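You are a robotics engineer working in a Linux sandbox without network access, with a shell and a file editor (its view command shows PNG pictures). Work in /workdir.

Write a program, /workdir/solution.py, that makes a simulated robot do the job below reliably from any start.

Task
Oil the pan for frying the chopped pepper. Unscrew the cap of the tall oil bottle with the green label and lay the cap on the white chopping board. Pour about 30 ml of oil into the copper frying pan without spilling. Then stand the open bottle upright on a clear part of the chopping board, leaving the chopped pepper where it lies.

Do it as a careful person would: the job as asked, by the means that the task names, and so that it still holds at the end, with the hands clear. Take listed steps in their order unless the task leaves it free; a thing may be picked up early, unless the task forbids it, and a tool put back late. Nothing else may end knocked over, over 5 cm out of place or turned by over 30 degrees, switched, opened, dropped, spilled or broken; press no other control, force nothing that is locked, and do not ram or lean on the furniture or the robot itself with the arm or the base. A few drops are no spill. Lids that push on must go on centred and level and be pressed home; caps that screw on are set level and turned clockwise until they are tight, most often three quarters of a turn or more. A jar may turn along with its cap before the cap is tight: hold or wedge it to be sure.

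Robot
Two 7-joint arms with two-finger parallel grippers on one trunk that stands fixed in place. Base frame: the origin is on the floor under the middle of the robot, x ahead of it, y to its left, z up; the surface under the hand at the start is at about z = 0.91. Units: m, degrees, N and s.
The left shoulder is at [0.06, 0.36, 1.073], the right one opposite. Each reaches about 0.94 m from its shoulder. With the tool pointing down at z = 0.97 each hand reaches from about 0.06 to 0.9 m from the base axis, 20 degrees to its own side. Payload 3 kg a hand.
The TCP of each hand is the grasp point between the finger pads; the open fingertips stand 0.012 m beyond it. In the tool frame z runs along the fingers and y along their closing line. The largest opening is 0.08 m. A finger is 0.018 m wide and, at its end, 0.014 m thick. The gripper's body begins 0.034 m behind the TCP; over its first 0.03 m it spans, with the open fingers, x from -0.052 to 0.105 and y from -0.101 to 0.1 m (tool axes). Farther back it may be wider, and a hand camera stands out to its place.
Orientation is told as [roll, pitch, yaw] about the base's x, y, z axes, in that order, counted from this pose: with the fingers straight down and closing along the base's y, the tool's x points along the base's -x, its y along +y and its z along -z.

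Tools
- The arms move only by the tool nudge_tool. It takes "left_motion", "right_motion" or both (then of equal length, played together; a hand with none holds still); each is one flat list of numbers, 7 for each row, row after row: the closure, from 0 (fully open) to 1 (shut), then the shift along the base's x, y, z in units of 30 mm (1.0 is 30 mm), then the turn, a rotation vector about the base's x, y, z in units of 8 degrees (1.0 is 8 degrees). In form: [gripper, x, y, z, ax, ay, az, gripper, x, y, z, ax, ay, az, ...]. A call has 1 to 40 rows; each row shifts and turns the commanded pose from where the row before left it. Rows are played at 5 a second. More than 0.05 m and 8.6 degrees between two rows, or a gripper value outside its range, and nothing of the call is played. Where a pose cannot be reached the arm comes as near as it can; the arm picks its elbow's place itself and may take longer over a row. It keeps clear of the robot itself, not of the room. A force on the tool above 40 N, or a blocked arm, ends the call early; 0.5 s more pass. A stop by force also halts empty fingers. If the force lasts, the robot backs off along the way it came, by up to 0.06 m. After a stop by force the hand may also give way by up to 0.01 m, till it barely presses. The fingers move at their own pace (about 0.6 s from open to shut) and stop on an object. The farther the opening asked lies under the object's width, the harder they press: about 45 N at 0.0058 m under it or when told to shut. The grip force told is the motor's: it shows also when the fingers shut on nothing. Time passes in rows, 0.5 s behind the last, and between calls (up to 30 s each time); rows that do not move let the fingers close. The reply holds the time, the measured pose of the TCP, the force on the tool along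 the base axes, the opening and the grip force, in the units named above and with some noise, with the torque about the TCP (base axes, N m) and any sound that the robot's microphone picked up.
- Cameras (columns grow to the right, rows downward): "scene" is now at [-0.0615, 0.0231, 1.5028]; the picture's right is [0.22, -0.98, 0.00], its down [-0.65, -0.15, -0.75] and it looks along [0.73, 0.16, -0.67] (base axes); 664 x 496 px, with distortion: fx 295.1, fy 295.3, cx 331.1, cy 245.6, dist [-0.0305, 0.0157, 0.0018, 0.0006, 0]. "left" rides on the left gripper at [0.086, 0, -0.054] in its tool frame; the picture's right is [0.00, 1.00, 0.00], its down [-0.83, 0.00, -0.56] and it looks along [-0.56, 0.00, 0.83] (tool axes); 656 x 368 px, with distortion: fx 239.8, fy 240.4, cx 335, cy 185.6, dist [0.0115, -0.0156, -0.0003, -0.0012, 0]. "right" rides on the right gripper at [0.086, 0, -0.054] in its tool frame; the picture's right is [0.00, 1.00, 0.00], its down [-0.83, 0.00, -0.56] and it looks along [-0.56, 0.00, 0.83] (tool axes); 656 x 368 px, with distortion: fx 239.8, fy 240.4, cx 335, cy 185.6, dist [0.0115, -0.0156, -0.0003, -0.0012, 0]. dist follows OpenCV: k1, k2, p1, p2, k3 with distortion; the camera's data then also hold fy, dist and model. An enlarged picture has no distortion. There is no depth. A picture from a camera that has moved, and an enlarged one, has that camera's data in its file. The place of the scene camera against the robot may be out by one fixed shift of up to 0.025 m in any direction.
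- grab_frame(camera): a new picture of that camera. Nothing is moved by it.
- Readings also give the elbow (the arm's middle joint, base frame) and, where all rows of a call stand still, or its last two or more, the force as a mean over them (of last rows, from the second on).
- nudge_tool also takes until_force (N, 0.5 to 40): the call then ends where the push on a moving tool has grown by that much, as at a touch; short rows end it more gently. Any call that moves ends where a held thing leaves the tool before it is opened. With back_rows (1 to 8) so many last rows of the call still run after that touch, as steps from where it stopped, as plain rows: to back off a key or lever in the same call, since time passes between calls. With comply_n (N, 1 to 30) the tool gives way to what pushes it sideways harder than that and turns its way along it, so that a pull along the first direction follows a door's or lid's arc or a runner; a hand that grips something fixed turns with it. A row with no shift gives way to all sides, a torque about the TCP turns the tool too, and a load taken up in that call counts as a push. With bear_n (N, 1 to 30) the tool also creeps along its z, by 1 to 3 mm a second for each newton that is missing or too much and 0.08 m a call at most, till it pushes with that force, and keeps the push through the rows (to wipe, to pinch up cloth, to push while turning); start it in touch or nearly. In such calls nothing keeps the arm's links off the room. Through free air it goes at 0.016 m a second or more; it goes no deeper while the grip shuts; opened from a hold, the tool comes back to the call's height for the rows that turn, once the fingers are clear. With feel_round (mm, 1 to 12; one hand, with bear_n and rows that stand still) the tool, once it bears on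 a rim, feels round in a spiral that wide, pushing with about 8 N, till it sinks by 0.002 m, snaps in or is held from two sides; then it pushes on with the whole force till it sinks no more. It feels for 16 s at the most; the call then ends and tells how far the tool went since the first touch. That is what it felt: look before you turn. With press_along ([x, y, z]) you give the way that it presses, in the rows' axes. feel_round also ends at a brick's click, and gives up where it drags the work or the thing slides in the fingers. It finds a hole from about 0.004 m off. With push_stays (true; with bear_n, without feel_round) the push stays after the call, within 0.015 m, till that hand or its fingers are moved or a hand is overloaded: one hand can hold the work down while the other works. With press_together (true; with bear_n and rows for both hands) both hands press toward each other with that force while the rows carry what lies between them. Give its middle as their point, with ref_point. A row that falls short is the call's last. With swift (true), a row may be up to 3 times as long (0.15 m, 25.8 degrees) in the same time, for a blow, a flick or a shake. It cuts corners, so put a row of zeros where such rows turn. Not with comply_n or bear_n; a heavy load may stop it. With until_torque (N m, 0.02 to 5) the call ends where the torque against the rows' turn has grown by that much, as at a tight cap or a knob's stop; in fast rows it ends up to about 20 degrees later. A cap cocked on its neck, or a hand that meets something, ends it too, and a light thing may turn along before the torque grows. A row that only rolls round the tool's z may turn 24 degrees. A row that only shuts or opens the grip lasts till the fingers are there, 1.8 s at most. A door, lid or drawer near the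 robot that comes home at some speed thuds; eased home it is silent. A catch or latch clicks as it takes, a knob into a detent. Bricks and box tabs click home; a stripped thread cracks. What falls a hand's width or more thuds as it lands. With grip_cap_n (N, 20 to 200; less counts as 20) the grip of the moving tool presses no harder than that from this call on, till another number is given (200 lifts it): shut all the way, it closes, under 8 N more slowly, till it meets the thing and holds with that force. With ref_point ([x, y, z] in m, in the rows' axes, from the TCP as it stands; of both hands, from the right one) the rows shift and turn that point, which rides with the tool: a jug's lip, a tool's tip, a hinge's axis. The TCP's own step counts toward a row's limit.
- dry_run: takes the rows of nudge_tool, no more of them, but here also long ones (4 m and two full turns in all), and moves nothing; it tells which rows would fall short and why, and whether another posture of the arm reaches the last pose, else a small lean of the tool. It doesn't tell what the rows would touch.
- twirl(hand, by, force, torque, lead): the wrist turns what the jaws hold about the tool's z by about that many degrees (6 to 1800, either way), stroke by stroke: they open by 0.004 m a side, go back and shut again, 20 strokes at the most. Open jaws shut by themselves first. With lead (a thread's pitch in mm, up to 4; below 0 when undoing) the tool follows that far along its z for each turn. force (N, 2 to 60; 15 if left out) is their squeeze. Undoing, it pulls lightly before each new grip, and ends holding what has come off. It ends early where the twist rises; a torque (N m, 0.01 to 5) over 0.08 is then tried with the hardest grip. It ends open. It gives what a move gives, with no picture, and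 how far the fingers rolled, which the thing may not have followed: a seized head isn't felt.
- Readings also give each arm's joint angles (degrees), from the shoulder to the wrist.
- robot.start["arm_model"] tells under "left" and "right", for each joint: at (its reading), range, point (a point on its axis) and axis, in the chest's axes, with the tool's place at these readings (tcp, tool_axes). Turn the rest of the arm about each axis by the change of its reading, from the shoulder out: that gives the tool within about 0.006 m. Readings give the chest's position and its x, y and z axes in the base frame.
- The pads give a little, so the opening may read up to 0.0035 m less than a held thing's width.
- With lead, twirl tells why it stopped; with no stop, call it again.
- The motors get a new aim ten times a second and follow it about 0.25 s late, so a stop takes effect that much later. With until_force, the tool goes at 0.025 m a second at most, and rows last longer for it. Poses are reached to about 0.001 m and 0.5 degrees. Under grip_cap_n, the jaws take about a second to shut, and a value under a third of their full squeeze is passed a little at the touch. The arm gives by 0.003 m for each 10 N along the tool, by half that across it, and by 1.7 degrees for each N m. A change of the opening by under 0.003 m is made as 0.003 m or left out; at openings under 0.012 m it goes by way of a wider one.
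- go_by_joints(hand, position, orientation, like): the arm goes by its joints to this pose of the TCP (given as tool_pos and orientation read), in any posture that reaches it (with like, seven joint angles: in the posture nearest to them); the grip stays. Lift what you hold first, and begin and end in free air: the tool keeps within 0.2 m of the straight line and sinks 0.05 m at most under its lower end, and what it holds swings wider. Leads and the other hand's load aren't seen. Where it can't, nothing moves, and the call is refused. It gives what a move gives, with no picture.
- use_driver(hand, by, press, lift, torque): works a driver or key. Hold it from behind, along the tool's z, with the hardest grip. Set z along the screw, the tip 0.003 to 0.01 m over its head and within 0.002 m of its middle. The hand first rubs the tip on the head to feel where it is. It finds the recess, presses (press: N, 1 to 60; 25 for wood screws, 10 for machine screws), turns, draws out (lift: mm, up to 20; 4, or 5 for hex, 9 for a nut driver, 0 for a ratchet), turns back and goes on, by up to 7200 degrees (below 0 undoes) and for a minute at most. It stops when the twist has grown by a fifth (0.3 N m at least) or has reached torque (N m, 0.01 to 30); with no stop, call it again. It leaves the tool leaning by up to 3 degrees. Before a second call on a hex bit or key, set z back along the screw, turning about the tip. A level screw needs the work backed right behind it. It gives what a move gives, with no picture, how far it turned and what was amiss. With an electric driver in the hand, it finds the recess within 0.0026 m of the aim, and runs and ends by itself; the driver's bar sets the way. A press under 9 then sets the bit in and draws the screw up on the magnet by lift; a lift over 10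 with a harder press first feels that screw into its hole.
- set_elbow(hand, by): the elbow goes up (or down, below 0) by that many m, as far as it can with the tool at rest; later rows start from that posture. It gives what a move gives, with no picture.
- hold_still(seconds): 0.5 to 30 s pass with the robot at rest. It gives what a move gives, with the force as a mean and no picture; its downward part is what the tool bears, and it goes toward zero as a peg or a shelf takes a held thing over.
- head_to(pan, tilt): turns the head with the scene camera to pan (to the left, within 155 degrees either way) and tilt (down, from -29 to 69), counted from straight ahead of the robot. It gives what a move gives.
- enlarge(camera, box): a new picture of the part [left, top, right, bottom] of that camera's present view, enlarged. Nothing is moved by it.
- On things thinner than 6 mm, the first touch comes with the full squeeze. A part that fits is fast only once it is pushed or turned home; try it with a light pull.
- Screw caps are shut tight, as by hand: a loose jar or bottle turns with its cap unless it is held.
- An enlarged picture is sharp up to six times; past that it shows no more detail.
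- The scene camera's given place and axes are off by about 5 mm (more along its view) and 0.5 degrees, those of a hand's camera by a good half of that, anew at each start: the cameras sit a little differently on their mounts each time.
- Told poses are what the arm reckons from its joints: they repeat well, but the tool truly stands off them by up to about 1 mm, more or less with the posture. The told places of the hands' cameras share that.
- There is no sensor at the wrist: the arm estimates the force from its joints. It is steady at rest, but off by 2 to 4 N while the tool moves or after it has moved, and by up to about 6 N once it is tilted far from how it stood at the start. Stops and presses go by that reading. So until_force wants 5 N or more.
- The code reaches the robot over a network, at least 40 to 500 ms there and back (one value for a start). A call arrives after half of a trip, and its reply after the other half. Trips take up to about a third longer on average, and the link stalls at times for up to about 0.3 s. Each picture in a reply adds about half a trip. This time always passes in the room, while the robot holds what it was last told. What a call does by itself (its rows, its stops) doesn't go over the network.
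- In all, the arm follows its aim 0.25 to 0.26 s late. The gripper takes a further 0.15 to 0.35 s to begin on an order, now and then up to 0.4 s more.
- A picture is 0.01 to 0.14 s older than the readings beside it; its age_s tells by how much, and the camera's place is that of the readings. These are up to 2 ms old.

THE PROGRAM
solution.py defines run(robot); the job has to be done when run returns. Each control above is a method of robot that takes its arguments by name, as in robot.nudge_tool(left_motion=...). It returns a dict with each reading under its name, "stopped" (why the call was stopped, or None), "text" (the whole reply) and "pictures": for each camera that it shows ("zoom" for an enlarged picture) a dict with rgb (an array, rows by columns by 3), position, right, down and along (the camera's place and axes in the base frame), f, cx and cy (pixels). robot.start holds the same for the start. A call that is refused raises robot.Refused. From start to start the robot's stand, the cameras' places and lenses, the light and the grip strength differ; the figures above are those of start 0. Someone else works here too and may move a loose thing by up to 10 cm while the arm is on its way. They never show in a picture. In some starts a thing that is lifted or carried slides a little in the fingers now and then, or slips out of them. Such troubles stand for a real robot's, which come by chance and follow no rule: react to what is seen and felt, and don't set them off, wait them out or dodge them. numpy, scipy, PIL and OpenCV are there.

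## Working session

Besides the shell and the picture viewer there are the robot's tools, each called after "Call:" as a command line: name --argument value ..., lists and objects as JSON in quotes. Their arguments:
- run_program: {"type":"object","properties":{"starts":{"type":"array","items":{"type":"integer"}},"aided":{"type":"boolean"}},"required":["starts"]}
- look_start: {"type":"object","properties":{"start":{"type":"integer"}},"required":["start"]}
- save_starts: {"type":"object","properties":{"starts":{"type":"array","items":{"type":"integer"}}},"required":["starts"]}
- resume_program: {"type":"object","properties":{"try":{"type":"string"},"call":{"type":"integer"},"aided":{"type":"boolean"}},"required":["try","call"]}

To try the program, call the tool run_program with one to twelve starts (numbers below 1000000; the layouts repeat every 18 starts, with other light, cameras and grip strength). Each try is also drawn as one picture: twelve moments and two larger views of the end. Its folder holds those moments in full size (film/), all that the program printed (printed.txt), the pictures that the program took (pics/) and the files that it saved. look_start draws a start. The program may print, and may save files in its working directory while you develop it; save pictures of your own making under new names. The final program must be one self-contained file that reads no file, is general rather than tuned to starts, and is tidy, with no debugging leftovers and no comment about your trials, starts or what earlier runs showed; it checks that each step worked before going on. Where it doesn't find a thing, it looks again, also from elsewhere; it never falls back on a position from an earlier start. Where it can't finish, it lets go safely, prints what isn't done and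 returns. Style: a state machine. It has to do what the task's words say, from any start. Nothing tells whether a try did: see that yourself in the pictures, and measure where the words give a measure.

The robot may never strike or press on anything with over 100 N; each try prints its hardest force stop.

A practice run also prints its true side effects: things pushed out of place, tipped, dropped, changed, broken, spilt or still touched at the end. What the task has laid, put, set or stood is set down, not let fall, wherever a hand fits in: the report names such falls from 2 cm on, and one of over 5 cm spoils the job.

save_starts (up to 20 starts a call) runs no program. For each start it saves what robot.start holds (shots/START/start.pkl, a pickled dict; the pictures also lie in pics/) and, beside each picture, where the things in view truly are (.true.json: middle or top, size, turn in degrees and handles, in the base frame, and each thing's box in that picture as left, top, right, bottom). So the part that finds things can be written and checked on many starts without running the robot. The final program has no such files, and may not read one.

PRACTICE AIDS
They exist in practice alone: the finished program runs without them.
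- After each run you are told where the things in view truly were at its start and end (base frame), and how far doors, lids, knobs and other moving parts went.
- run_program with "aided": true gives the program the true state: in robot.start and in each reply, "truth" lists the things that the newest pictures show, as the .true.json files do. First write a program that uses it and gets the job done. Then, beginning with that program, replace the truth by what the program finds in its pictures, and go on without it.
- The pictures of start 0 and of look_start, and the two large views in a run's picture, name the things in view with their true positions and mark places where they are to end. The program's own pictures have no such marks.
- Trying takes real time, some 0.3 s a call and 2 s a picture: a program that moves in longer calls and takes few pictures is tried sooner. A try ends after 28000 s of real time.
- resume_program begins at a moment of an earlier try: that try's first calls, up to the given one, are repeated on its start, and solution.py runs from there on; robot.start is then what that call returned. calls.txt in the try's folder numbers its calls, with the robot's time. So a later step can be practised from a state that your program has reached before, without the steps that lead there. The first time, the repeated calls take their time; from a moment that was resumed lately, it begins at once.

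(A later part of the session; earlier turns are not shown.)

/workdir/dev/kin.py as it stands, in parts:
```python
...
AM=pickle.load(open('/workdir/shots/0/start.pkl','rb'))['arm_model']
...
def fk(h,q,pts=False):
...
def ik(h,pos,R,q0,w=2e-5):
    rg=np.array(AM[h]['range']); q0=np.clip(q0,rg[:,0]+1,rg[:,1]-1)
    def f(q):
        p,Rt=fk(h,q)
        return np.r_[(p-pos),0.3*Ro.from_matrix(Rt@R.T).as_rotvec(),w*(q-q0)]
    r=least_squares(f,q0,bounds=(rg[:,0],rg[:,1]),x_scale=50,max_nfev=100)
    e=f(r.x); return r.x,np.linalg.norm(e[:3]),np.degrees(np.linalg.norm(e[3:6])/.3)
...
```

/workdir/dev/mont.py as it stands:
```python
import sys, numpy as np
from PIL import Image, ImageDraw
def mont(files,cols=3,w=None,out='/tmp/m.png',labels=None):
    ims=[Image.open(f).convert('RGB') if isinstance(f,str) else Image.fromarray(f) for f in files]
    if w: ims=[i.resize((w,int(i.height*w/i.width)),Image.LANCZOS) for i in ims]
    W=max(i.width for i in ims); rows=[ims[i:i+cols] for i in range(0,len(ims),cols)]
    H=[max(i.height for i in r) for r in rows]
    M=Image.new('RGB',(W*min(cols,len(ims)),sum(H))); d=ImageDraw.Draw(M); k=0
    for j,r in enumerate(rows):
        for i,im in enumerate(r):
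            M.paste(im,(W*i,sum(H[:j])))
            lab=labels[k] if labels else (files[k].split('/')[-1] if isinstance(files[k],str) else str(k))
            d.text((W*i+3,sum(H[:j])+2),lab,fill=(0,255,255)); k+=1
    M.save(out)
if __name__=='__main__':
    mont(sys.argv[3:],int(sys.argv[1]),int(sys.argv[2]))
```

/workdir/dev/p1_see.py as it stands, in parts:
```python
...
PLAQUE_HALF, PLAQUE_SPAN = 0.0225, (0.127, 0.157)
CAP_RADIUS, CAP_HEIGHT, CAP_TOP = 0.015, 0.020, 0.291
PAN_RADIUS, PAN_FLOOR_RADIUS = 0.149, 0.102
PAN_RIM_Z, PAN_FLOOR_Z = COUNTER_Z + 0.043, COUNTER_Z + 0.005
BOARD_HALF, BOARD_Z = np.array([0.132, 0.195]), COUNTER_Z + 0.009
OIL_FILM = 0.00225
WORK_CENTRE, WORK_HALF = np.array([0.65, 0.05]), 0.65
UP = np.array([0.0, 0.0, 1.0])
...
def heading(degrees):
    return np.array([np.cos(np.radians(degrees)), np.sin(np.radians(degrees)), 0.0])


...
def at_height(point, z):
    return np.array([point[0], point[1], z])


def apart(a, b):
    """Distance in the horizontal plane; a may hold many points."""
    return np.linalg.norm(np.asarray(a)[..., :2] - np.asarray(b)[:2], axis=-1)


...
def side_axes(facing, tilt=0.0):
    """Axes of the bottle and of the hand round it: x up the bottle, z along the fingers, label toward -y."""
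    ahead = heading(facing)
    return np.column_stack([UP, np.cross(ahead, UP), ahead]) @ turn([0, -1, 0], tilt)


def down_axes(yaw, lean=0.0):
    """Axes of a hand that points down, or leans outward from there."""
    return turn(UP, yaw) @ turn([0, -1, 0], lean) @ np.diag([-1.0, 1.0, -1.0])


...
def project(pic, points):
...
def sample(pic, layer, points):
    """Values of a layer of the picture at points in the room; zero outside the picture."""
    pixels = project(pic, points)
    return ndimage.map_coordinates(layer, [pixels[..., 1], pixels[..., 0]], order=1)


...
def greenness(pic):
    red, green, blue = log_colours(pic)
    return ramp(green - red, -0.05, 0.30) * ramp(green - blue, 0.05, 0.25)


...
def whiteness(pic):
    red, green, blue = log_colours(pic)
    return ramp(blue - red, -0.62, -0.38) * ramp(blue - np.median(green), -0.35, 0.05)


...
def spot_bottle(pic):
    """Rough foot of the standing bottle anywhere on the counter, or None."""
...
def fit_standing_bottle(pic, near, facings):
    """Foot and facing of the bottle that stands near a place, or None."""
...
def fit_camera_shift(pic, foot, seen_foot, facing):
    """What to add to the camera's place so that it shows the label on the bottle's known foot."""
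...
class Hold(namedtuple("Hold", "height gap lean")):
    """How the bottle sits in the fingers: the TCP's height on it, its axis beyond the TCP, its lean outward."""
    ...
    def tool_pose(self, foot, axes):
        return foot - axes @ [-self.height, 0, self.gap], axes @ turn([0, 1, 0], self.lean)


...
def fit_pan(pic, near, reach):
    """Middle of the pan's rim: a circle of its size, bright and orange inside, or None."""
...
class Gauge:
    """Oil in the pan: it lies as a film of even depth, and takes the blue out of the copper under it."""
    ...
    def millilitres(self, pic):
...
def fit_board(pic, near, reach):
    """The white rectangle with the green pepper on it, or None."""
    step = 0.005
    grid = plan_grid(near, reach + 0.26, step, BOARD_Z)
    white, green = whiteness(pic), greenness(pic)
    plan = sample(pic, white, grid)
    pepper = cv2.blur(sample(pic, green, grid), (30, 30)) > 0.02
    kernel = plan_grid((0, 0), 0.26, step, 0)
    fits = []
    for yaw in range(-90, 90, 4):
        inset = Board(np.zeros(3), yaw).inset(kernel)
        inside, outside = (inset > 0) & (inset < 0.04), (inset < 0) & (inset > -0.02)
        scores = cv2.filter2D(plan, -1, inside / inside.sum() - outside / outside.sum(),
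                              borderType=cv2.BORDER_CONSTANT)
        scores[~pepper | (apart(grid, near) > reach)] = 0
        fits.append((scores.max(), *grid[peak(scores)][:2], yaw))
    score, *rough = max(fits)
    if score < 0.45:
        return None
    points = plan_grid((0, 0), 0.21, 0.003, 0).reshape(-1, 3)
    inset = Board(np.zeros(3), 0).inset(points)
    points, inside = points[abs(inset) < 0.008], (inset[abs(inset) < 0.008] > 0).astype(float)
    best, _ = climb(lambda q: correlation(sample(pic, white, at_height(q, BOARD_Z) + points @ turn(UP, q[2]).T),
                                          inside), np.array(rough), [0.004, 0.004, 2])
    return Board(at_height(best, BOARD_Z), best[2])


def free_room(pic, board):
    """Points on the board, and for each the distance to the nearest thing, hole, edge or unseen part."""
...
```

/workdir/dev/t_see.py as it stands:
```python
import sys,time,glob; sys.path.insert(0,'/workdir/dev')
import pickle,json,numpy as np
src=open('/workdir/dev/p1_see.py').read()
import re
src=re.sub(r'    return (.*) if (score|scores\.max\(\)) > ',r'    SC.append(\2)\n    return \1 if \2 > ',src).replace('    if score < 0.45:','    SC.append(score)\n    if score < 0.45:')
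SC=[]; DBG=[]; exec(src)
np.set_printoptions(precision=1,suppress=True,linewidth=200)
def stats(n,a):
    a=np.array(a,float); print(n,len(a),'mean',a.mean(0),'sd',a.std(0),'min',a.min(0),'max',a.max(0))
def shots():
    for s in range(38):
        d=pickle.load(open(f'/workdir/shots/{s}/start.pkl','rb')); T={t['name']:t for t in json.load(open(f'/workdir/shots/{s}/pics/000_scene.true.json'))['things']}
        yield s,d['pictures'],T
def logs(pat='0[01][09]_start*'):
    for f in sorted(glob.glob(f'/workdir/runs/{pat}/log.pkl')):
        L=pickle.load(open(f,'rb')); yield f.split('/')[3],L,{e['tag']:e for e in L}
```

```bash
cd /workdir; sed -i 's/CAP_RADIUS, CAP_HEIGHT, CAP_TOP = 0.015,/CAP_RADIUS, CAP_HEIGHT, CAP_TOP = 0.014,/' dev/p1_see.py; sed -i 's/(30, 30)) > 0.02/(30, 30)) > 0.003/' dev/p1_see.py
cat > /tmp/g.py <<'E'
exec(open('/workdir/dev/t_see.py').read())
from mont import mont
A={k:[] for k in('L','S','top','board','left1')}
for s,P,T in shots():
    bd=np.array(T['olive oil bottle']['centre'])+[.285,.1,0]
    for cam,k in(('left','L'),('scene','S')):
        B=fit_board(P[cam],WORK_CENTRE,.45)
        if B is None: print(s,cam,'no board',SC[-1])
        else: A[k].append([*(B.centre-bd)[:2]*1e3,B.yaw,SC[-1]*100])
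ims=[];lab=[]
for n,L,D in logs():
    bd=np.array(D['top']['T']['olive oil bottle']['centre'])+[.285,.1,0]
    for k in('top','board','left1'):
        if k not in D: continue
        p=D[k]['pic']; t0=time.time(); B=fit_board(p,WORK_CENTRE,.45); dt=time.time()-t0
        if B is None: print(n,k,'no board',SC[-1]); continue
        A[k].append([*(B.centre-bd)[:2]*1e3,B.yaw,SC[-1]*100])
        if n[-1] in '125' and n.startswith('009'):
            g,room=free_room(p,B); im=np.stack([sample(p,p['rgb'][...,i],g) for i in range(3)],-1)[::-1,::-1]
            r=room[::-1,::-1]; ov=im.copy(); ov[r==0]//=3; ov[(r>.045)]=[0,200,0]; ims+=[im,ov]; lab+=[n+k,'']
for k,v in A.items(): stats(k,v)
print(dt)
mont(ims,6,300,'/tmp/m.png',lab)
E
python3 /tmp/g.py
```

```text
4 left no board 0.111619234
11 scene no board 0.4496329
21 scene no board 0.16580363
L 37 mean [-6.   4.8  2.2 73.1] sd [6.1 3.6 0.5 6. ] min [-13.1  -3.3   1.3  60.5] max [11.1 13.4  2.9 84. ]
S 36 mean [22.3 13.3  1.8 53.8] sd [14.3  8.1  0.5  4.2] min [-5.5 -3.1  0.5 45.2] max [65.4 30.2  2.8 60.7]
top 14 mean [ 1.8  1.5  1.9 70.7] sd [5.7 5.1 0.3 7. ] min [-8.2 -7.7  1.4 49.8] max [16.9 12.6  2.5 79.6]
board 6 mean [-2.5  3.2  1.7 82. ] sd [2.5 2.2 0.4 7.7] min [-5.8 -0.4  1.  66.9] max [ 2.   5.7  2.1 90.4]
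left1 6 mean [-6.9  2.1  2.6 69.9] sd [5.3 5.  2.2 8.4] min [-11.3  -6.4   0.1  54.2] max [ 4.1  8.7  7.1 77.9]
0.2792539596557617
```

View /tmp/m.png

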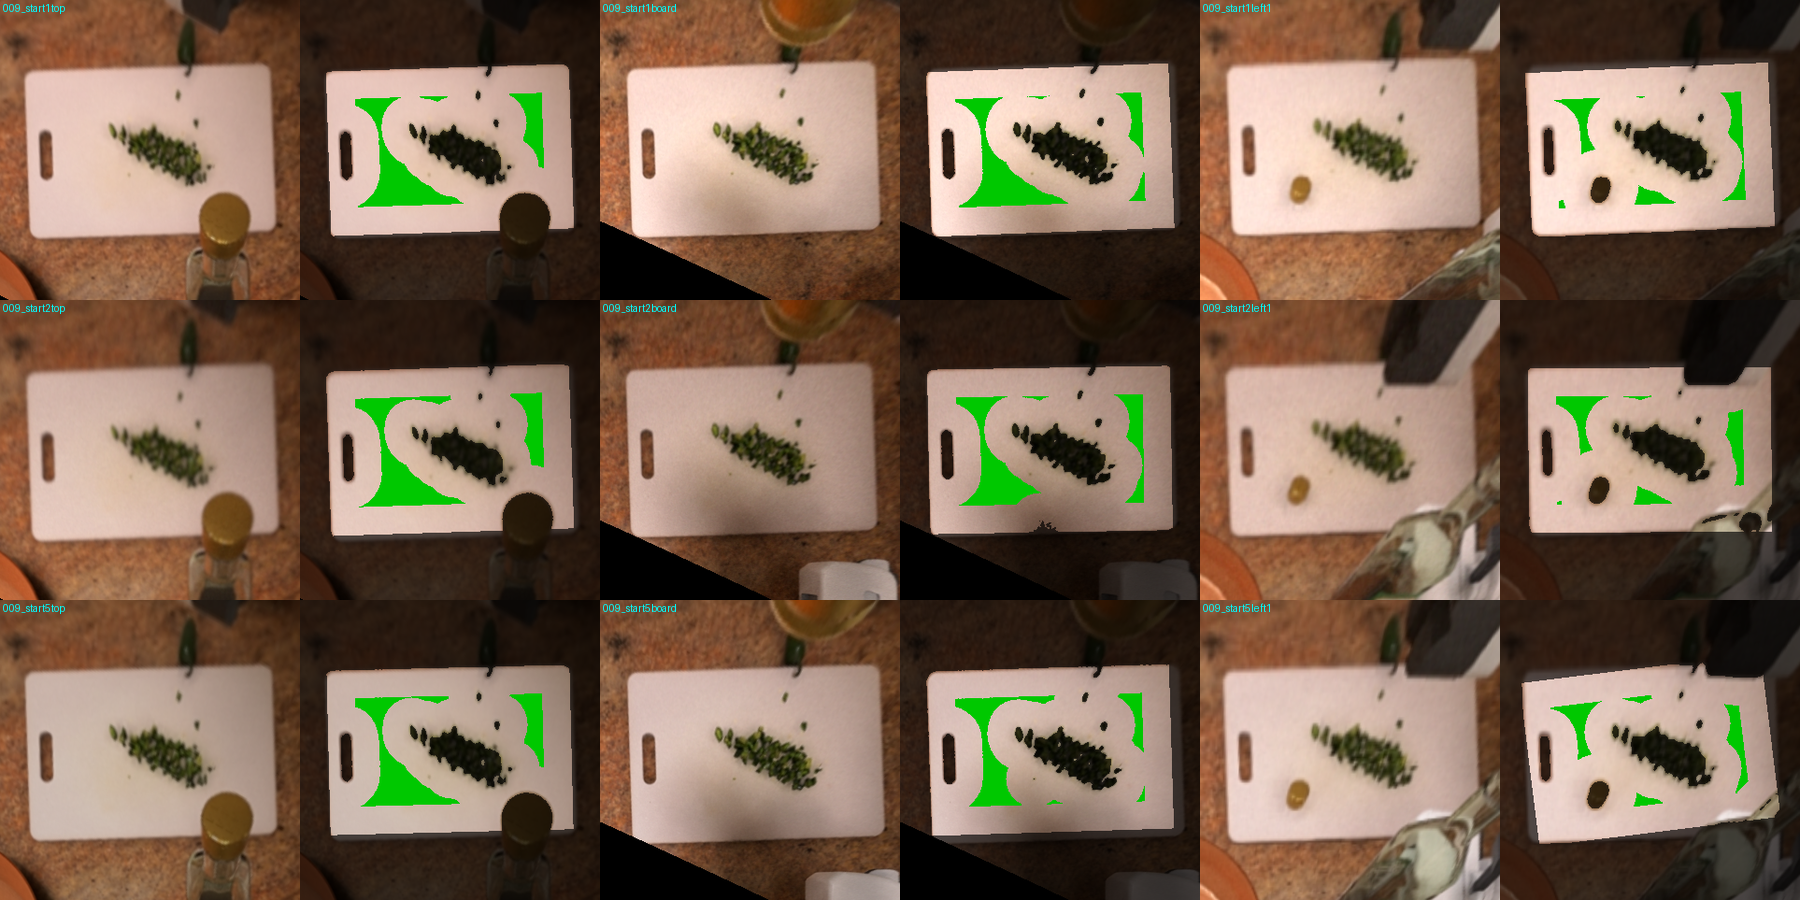

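```bash
cd /workdir; python3 - <<'E'
s=open('dev/p1_see.py').read()
s=s.replace('np.array([0.132, 0.195])','np.array([0.135, 0.2])')
s=s.replace('''    white, green = whiteness(pic), greenness(pic)
    plan = sample(pic, white, grid)
    pepper = cv2.blur(sample(pic, green, grid), (30, 30)) > 0.003
''','''    white = whiteness(pic)
    plan = sample(pic, white, grid)
''').replace('scores[~pepper | (apart(grid, near) > reach)] = 0','scores[apart(grid, near) > reach] = 0')
s=s.replace('"""The white rectangle with the green pepper on it, or None."""','"""A white rectangle of the board\'s size within reach of a place, or None."""')
open('dev/p1_see.py','w').write(s)
E
cat > /tmp/g.py <<'E'
exec(open('/workdir/dev/t_see.py').read())
from mont import mont
A={k:[] for k in('L','S','shift','pan0','pan1')}
for s,P,T in shots():
    bd=np.array(T['olive oil bottle']['centre'])+[.285,.1,0]
    for cam,k in(('left','L'),('scene','S')):
        B=fit_board(P[cam],WORK_CENTRE,.45)
        if B is None: print(s,cam,'no board',SC[-1])
        else: A[k].append([*(B.centre-bd)[:2]*1e3,B.yaw,SC[-1]*100])
ims=[];lab=[]
for n,L,D in logs():
    B='olive oil bottle'; e=D['label0']; b=np.array(e['T'][B]['centre']); b[2]=.91
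    f0=spot_bottle(D['scene']['pic']); f,fa=fit_standing_bottle(e['pic'],f0,range(50,131,20)); sc=SC[-1]
    sh,fa2=fit_camera_shift(e['pic'],b,f,fa); A['shift'].append([*sh*1e3,fa,fa2,sc*100])
    cal=lambda p: dict(p,position=p['position']+sh)
    pan=np.array(e['T']['frying pan']['centre'])-[0,.097,0]
    p=fit_pan(cal(D['scene']['pic']),WORK_CENTRE,.5); A['pan0'].append([*(p-pan)[:2]*1e3,SC[-1]*100])
    p=fit_pan(cal(D['pan0']['pic']),p,.05); A['pan1'].append([*(p-pan)[:2]*1e3,SC[-1]*100])
    ps=[e for e in L if e['tag']=='pour']
    if ps:
        G=Gauge(cal(ps[0]['pic']),p); t0=time.time(); print(n,[round(G.millilitres(cal(e['pic'])),1) for e in ps],(time.time()-t0)/len(ps))
        for e in (ps[-4],ps[-1]):
            q=cal(e['pic']); im=q['rgb'].copy(); ring=np.array([heading(a) for a in range(0,360,6)])
            for u in project(q,p+ring*PAN_RADIUS): cv2.circle(im,tuple(u.astype(int)),1,(0,255,0),-1)
            for u in project(q,at_height(p,PAN_FLOOR_Z)+ring*PAN_FLOOR_RADIUS): cv2.circle(im,tuple(u.astype(int)),1,(0,0,255),-1)
            ims.append(im); lab.append(n)
for k,v in A.items(): stats(k,v)
mont(ims,4,450,'/tmp/m.png',lab)
E
python3 /tmp/g.py
```

```text
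009_start1 [0.0, 0.0, 0.0, 0.0, 0.0, 0.0, 0.0, 0.0, 0.0, 0.0, 0.0, 0.0, 0.0, 0.0, 0.0, 7.7, 20.3, 28.4, 42.2] 0.006544527254606548
009_start2 [0.0, 0.0, 0.0, 0.0, 0.0, 0.0, 0.0, 0.0, 0.0, 0.0, 0.0, 0.0, 0.0, 0.0, 1.2, 7.5, 14.8, 22.0, 27.1, 39.9] 0.007273542881011963
009_start3 [0.0, 0.0, 0.0, 0.0, 0.0, 0.0, 0.0, 0.0, 0.0, 0.0, 0.0, 0.0, 0.0, 0.0, 0.0, 0.0, 0.9, 9.9, 18.4, 25.9, 37.0] 0.006366707029796782
009_start4 [0.0, 0.0, 0.0, 0.0, 0.0, 0.0, 0.0, 0.0, 0.0, 0.0, 0.0, 0.0, 0.0, 0.0, 3.6, 14.3, 22.6, 29.0, 38.0] 0.006456600992303146
009_start5 [0.0, 0.0, 0.0, 0.0, 0.0, 0.0, 0.0, 0.0, 0.0, 0.0, 0.0, 0.0, 0.0, 0.0, 0.0, 3.0, 11.8, 20.8, 27.9, 35.9] 0.006125831604003906
009_start6 [0.0, 0.0, 0.0, 0.0, 0.0, 0.0, 0.0, 0.0, 0.0, 0.0, 0.0, 0.0, 0.0, 0.0, 0.0, 2.4, 12.0, 19.6, 26.0, 38.9] 0.006378567218780518
L 38 mean [-4.7  0.6  2.2 84.5] sd [3.4 3.6 0.2 4.2] min [-10.8 -10.5   1.5  75.4] max [ 2.8 10.9  2.6 89.8]
S 38 mean [16.9  7.5  2.2 61.5] sd [15.9  8.   0.8  5.2] min [-12.9  -8.7   0.5  47.6] max [62.8 24.4  3.9 68.9]
shift 14 mean [-2.3 -5.7 -8.4 90.1 91.9 77.6] sd [12.5  6.8  4.3  1.   0.5  1.4] min [-21.1 -18.6 -16.1  88.2  91.3  75.3] max [30.2  3.5 -1.7 91.5 92.8 80.3]
pan0 14 mean [ 7.1  7.9 69. ] sd [2.2 2.2 3.4] min [ 3.   4.  61.9] max [11.  12.  72.4]
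pan1 14 mean [ 4.1  4.7 56.4] sd [7.  4.4 5.4] min [-3.   0.  47.2] max [21.  14.  67.4]
```

View /tmp/m.png

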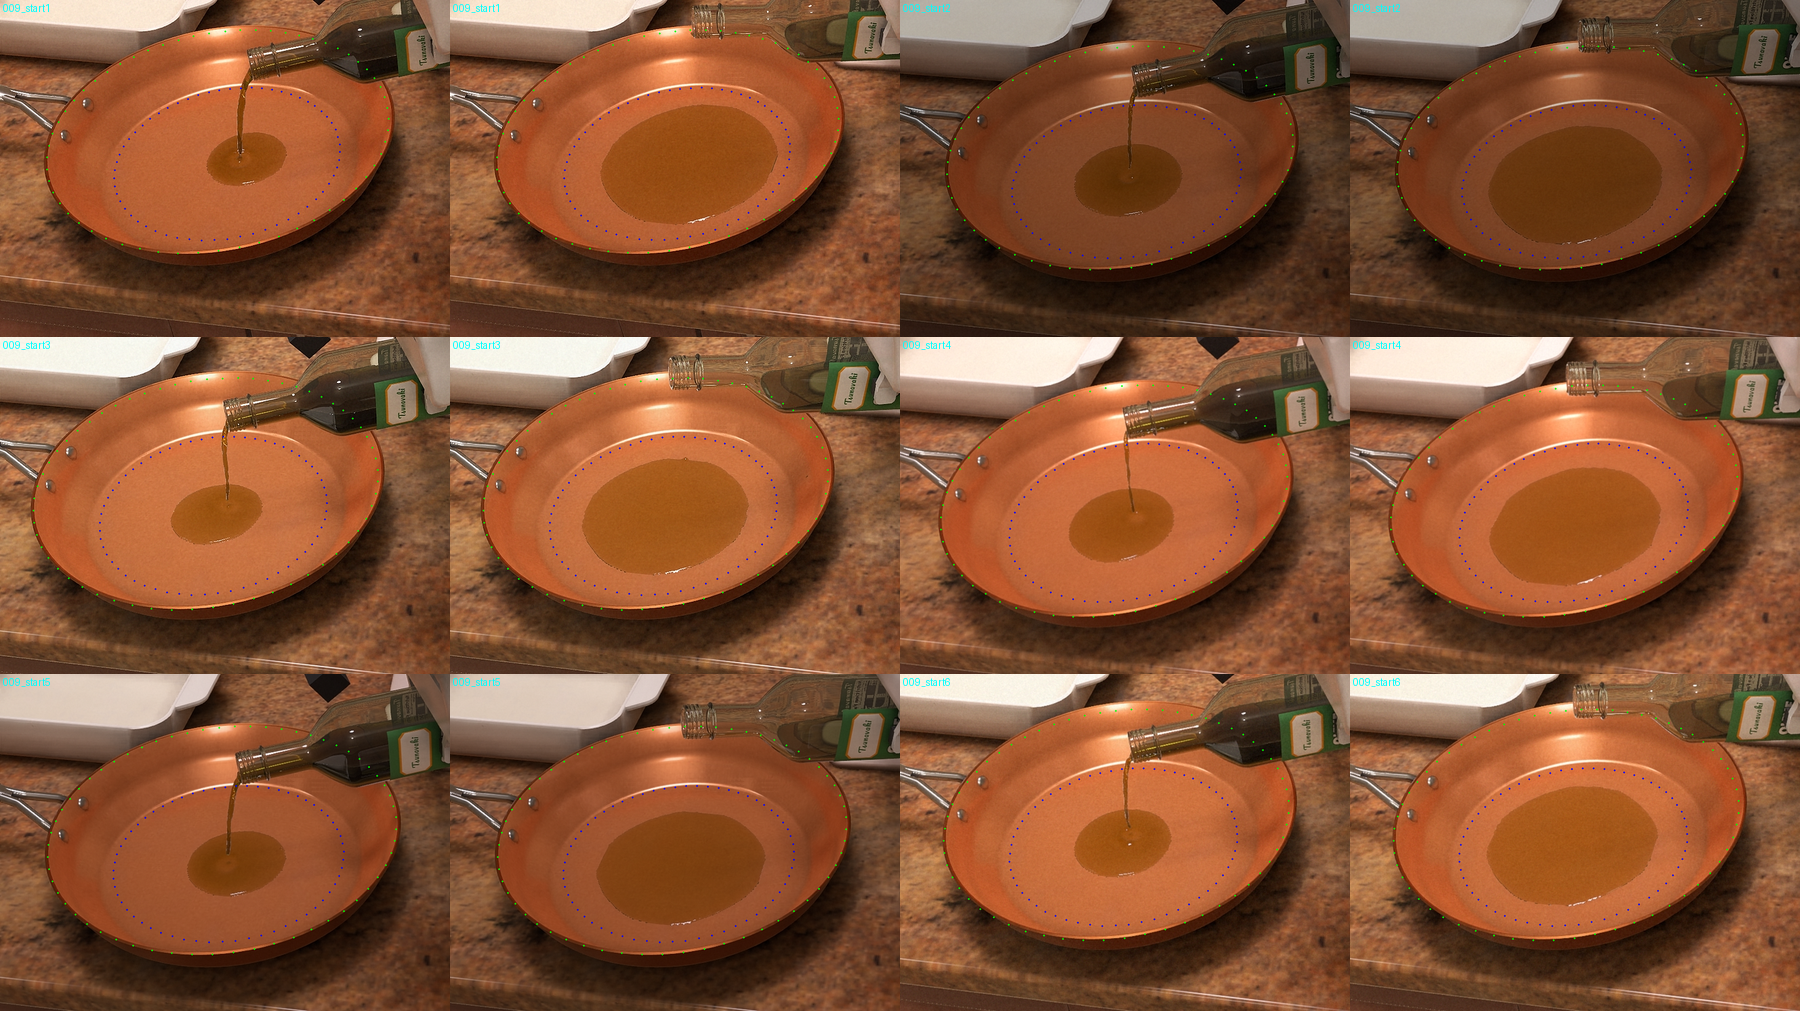

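```bash
cd /workdir; cat > /tmp/g.py <<'E'
exec(open('/workdir/dev/t_see.py').read())
data=[]
for n,L,D in logs():
    B='olive oil bottle'; e=D['label0']; b=np.array(e['T'][B]['centre']); b[2]=.91
    f0=spot_bottle(D['scene']['pic']); f,fa=fit_standing_bottle(e['pic'],f0,range(50,131,20))
    sh,fa2=fit_camera_shift(e['pic'],b,f,fa)
    cal=lambda p: dict(p,position=p['position']+sh)
    pan=np.array(e['T']['frying pan']['centre'])-[0,.097,0]
    data.append((pan,cal(D['scene']['pic']),cal(D['pan0']['pic']),[cal(e['pic']) for e in L if e['tag']=='pour'][-5::2]))
print(e['T']['frying pan'])
for PAN_RIM_Z in (.953,.96):
  for PAN_RADIUS in (.147,.15,.153,.156):
    o=f'{PAN_RIM_Z} {PAN_RADIUS}'
    for k in (1,2,3):
        a=[]
        for d in data:
            for p in (d[k] if k==3 else [d[k]]):
                c=fit_pan(p,d[0]+[.011,.013,0],.1); a.append([*(c-d[0])[:2]*1e3,SC[-1]*100])
        a=np.array(a); o+=f' | {a.mean(0)} {a.std(0)[:2]}'
    print(o)
E
python3 /tmp/g.py; cat dev/kin.py
```

```text
{'name': 'frying pan', 'centre': [0.505, 0.347, 0.953], 'size': [0.496, 0.302, 0.085], 'yaw': -90.0, 'tilt': 0, 'foot_top_z': [0.91, 0.995], 'handles': [[0.505, 0.52, 0.984]]}
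0.953 0.147 | [ 4.9  6.1 62.7] [3.  2.2] | [ 2.6  2.7 49.9] [8.7 4.2] | [-5.8  0.1 50.8] [2.6 2.2]
0.953 0.15 | [ 8.3  7.6 71.4] [2.1 2.3] | [ 5.3  5.1 61.7] [6.5 4. ] | [ 0.4  3.7 60. ] [2.3 1.5]
0.953 0.153 | [ 6.1  5.4 75.7] [6.  4.4] | [ 5.6  4.  76.4] [3.  2.6] | [ 3.9  2.4 69.7] [1.8 2. ]
0.953 0.156 | [ 3.9  3.3 76.5] [4.1 3. ] | [ 6.3  3.9 70.8] [2.8 2.6] | [ 5.6  2.3 63.7] [1.7 1.9]
0.96 0.147 | [-0.1  3.9 69. ] [2. 2.] | [-3.3  1.  56.2] [7.4 4. ] | [-9.   0.3 55.9] [1.9 1.5]
0.96 0.15 | [ 0.7  3.3 74.6] [3.6 3.5] | [-2.3  0.9 72.8] [3.4 2.6] | [-4.7 -0.3 67.4] [1.5 1.5]
0.96 0.153 | [-3.9  0.3 77. ] [4.5 3. ] | [-1.4  1.  75.9] [2.5 2.4] | [-2.6 -0.7 68.5] [1.8 1.4]
0.96 0.156 | [-2.9  0.1 72.7] [1.9 2. ] | [-2.4  0.9 57.4] [4.  3.4] | [-2.1 -4.4 52.4] [2.  3.3]
import pickle, numpy as np
from scipy.spatial.transform import Rotation as Ro
from scipy.optimize import least_squares
AM=pickle.load(open('/workdir/shots/0/start.pkl','rb'))['arm_model']
CH=np.array([0,0,1.073])
R0=np.diag([-1.,1,-1])
def fk(h,q,pts=False):
    m=AM[h]; R=np.eye(3); t=np.zeros(3); P=[]
    for i in range(7):
        a=np.array(m['axis'][i]); a=a/np.linalg.norm(a); p=np.array(m['point'][i])
        P.append(R@p+t+CH)
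        Ri=Ro.from_rotvec(a*np.radians(q[i]-m['at'][i])).as_matrix()
        t=t+R@(p-Ri@p); R=R@Ri
    pos=R@np.array(m['tcp'])+t+CH; Rt=R@np.array(m['tool_axes']).T
    return (pos,Rt,np.array(P)) if pts else (pos,Rt)
def ik(h,pos,R,q0,w=2e-5):
    rg=np.array(AM[h]['range']); q0=np.clip(q0,rg[:,0]+1,rg[:,1]-1)
    def f(q):
        p,Rt=fk(h,q)
        return np.r_[(p-pos),0.3*Ro.from_matrix(Rt@R.T).as_rotvec(),w*(q-q0)]
    r=least_squares(f,q0,bounds=(rg[:,0],rg[:,1]),x_scale=50,max_nfev=100)
    e=f(r.x); return r.x,np.linalg.norm(e[:3]),np.degrees(np.linalg.norm(e[3:6])/.3)
def frame(z,x):
    z=np.array(z,float); z/=np.linalg.norm(z); x=np.array(x,float); x-=z*(x@z); x/=np.linalg.norm(x)
    return np.c_[x,np.cross(z,x),z]
def rz(a): return Ro.from_euler('z',a,degrees=True).as_matrix()
def rx(a): return Ro.from_euler('x',a,degrees=True).as_matrix()
def ry(a): return Ro.from_euler('y',a,degrees=True).as_matrix()
def allik(h,pos,R,n=12,seed=0):
    rg=np.array(AM[h]['range']); rs=np.random.RandomState(seed); out=[]
    for i in range(n):
        q,e,a=ik(h,pos,R,rs.uniform(rg[:,0],rg[:,1])*0.6+0.4*np.array(AM[h]['at']))
        if e<.002 and a<1: out.append(q)
    return out
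```

```bash
cd /workdir; sed -i 's/PAN_RADIUS, PAN_FLOOR_RADIUS = 0.149, 0.102/PAN_RADIUS, PAN_FLOOR_RADIUS = 0.153, 0.104/; s/COUNTER_Z + 0.043,/COUNTER_Z + 0.048,/' dev/p1_see.py
cat > /tmp/g.py <<'E'
exec(open('/workdir/dev/t_see.py').read())
from kin import *
print(AM['right']['range'])
def track(h,q,poses,n=6):
    out=[]; p0,Ra=fk(h,q); worst=0
    for p,R in poses:
        w=Ro.from_matrix(R@Ra.T).as_rotvec()
        for k in range(1,n+1):
            q,e,a=ik(h,p0+(p-p0)*k/n,Ro.from_rotvec(w*k/n).as_matrix()@Ra,q); worst=max(worst,e)
        p0,Ra=p,R; rg=np.array(AM[h]['range']); m=np.minimum(q-rg[:,0],rg[:,1]-q)
        out.append(f'{worst*1e3:.0f}/j{m.argmin()+1}:{m.min():.0f}'); worst=0
    return q,' '.join(out)
H=Hold(.115,.005,0)
for b in ([.525,-.15],[.525,-.1],[.575,-.15]):
    b=np.r_[b,.91]; top=b+.291*UP
    q,o=track('right',np.array(AM['right']['at']),[(top+.09*UP,down_axes(10)),(top+.09*UP,down_axes(-90)),(b-.14*heading(90)+.34*UP,side_axes(90)),H.tool_pose(b,side_axes(90))]); print(b,o)
    for d in ([0,0],[0,.1],[0,-.1],[-.07,0],[.07,.07]):
        C=b+[-.02,.4,0]+np.r_[d,0]; o=''
        for psi in (100,115,130):
            h=heading(psi)
            _,oo=track('right',q,[(at_height(C-dd*h,z),side_axes(psi,t)) for dd,z,t in((.24,1.045,0),(.19,1.05,55),(.185,1.03,100))]); o+=f' [{psi}] {oo}'
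        print('   pan',d,o)
    for d in ([0,0],[.1,0],[0,-.1],[0,.1]):
        S=b+[.21,-.04,.009]+np.r_[d,0]; o=''
        for psi in (50,70,90):
            p,R=H.tool_pose(S,side_axes(psi)); _,oo=track('right',q,[(p,R),(p-.11*heading(psi)+.03*UP,R),(at_height(p-.15*heading(psi),1.29),R)]); o+=f' [{psi}] {oo}'
        print('   spot',d,o)
E
python3 /tmp/g.py
```

```text
[[-164.0, 164.0], [-99.0, 99.0], [-164.0, 164.0], [6.0, 174.0], [-164.0, 164.0], [-33.0, 179.0], [-209.0, 119.0]]
[ 0.5 -0.1  0.9] 0/j4:80 0/j7:6 0/j4:47 0/j4:37
   pan [0, 0]  [100] 0/j4:54 0/j7:31 0/j7:0 [115] 0/j2:64 0/j7:42 0/j7:14 [130] 0/j2:37 0/j7:50 0/j7:35
   pan [0, 0.1]  [100] 0/j5:61 0/j7:23 0/j7:0 [115] 0/j2:57 0/j7:34 0/j7:12 [130] 10/j2:10 8/j4:21 10/j4:21
   pan [0, -0.1]  [100] 0/j4:49 0/j7:40 0/j7:0 [115] 0/j2:67 0/j7:50 0/j7:16 [130] 0/j2:45 0/j7:58 0/j7:36
   pan [-0.07, 0]  [100] 0/j4:41 0/j7:30 0/j7:0 [115] 0/j4:64 0/j7:41 0/j7:5 [130] 0/j2:54 0/j7:50 0/j7:25
   pan [0.07, 0.07]  [100] 0/j5:65 0/j7:27 0/j7:1 [115] 0/j2:46 0/j7:35 4/j7:14 [130] 44/j2:8 41/j4:21 30/j4:21
   spot [0, 0]  [50] 0/j5:37 0/j4:41 0/j4:47 [70] 0/j5:57 0/j4:60 0/j7:50 [90] 0/j2:60 0/j2:60 0/j7:42
   spot [0.1, 0]  [50] 0/j5:39 0/j5:45 0/j7:53 [70] 0/j2:55 0/j5:62 0/j7:44 [90] 0/j2:39 0/j2:36 15/j5:0
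   spot [0, -0.1]  [50] 0/j5:45 0/j4:44 0/j4:51 [70] 0/j5:63 0/j4:66 0/j7:48 [90] 0/j2:58 0/j2:53 0/j7:36
   spot [0, 0.1]  [50] 0/j5:28 0/j5:35 0/j4:48 [70] 0/j5:51 0/j4:57 0/j7:51 [90] 0/j2:61 0/j2:63 0/j7:44
[ 0.5 -0.1  0.9] 0/j4:83 0/j7:0 0/j4:45 0/j4:38
   pan [0, 0]  [100] 0/j4:57 0/j7:28 0/j7:0 [115] 0/j2:61 0/j7:39 0/j7:14 [130] 0/j2:28 0/j7:45 0/j7:34
   pan [0, 0.1]  [100] 0/j5:58 0/j7:20 0/j7:0 [115] 0/j2:53 0/j7:30 11/j7:5 [130] 25/j2:9 24/j4:21 34/j4:21
   pan [0, -0.1]  [100] 0/j4:51 0/j7:36 0/j7:0 [115] 0/j2:65 0/j7:46 0/j7:16 [130] 0/j2:42 0/j7:55 0/j7:37
   pan [-0.07, 0]  [100] 0/j4:45 0/j7:25 0/j7:0 [115] 0/j4:68 0/j7:38 0/j7:5 [130] 0/j2:50 0/j7:47 0/j7:26
   pan [0.07, 0.07]  [100] 0/j5:62 0/j7:24 6/j7:0 [115] 0/j2:41 0/j7:28 26/j7:10 [130] 57/j2:7 55/j4:21 50/j4:21
   spot [0, 0]  [50] 0/j5:32 0/j5:40 0/j4:47 [70] 0/j5:53 0/j4:58 0/j7:51 [90] 0/j2:61 0/j2:62 0/j7:43
   spot [0.1, 0]  [50] 0/j5:35 0/j5:41 0/j7:55 [70] 0/j5:54 0/j5:59 0/j7:45 [90] 0/j2:39 0/j2:39 7/j5:6
   spot [0, -0.1]  [50] 0/j5:41 0/j4:42 0/j4:48 [70] 0/j5:60 0/j4:62 0/j7:49 [90] 0/j2:59 0/j2:57 0/j7:40
   spot [0, 0.1]  [50] 0/j5:23 0/j5:29 0/j5:49 [70] 0/j5:47 0/j5:54 0/j7:52 [90] 0/j2:59 0/j2:63 0/j7:44
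[ 0.6 -0.1  0.9] 0/j4:78 0/j7:7 0/j4:56 0/j4:47
   pan [0, 0]  [100] 0/j4:63 0/j7:32 0/j7:0 [115] 0/j2:55 0/j7:42 0/j7:20 [130] 17/j2:10 14/j7:31 0/j7:19
   pan [0, 0.1]  [100] 0/j5:64 0/j7:24 0/j7:0 [115] 0/j2:48 0/j7:33 8/j7:10 [130] 39/j2:8 37/j4:21 32/j4:21
   pan [0, -0.1]  [100] 0/j4:59 0/j7:40 0/j7:2 [115] 0/j2:59 0/j7:50 0/j7:23 [130] 3/j2:13 19/j4:0 41/j4:0
   pan [-0.07, 0]  [100] 0/j4:50 0/j7:31 0/j7:0 [115] 0/j2:67 0/j7:42 0/j7:11 [130] 0/j2:43 0/j7:50 0/j7:32
   pan [0.07, 0.07]  [100] 0/j2:60 0/j7:27 6/j7:0 [115] 0/j2:27 6/j7:19 27/j7:15 [130] 74/j2:7 72/j4:21 58/j4:21
   spot [0, 0]  [50] 0/j5:38 0/j5:46 0/j7:55 [70] 0/j5:58 0/j5:64 0/j7:48 [90] 0/j2:52 0/j2:50 0/j7:34
   spot [0.1, 0]  [50] 0/j5:42 0/j5:46 0/j7:51 [70] 0/j2:45 0/j2:53 0/j7:39 [90] 13/j5:11 22/j5:0 45/j5:0
   spot [0, -0.1]  [50] 0/j5:45 0/j5:54 0/j7:52 [70] 0/j2:62 0/j2:66 0/j7:45 [90] 0/j2:48 0/j2:42 7/j5:5
   spot [0, 0.1]  [50] 0/j5:30 0/j5:36 0/j5:54 [70] 0/j5:53 0/j5:59 0/j7:49 [90] 0/j2:51 0/j2:54 0/j7:38
```

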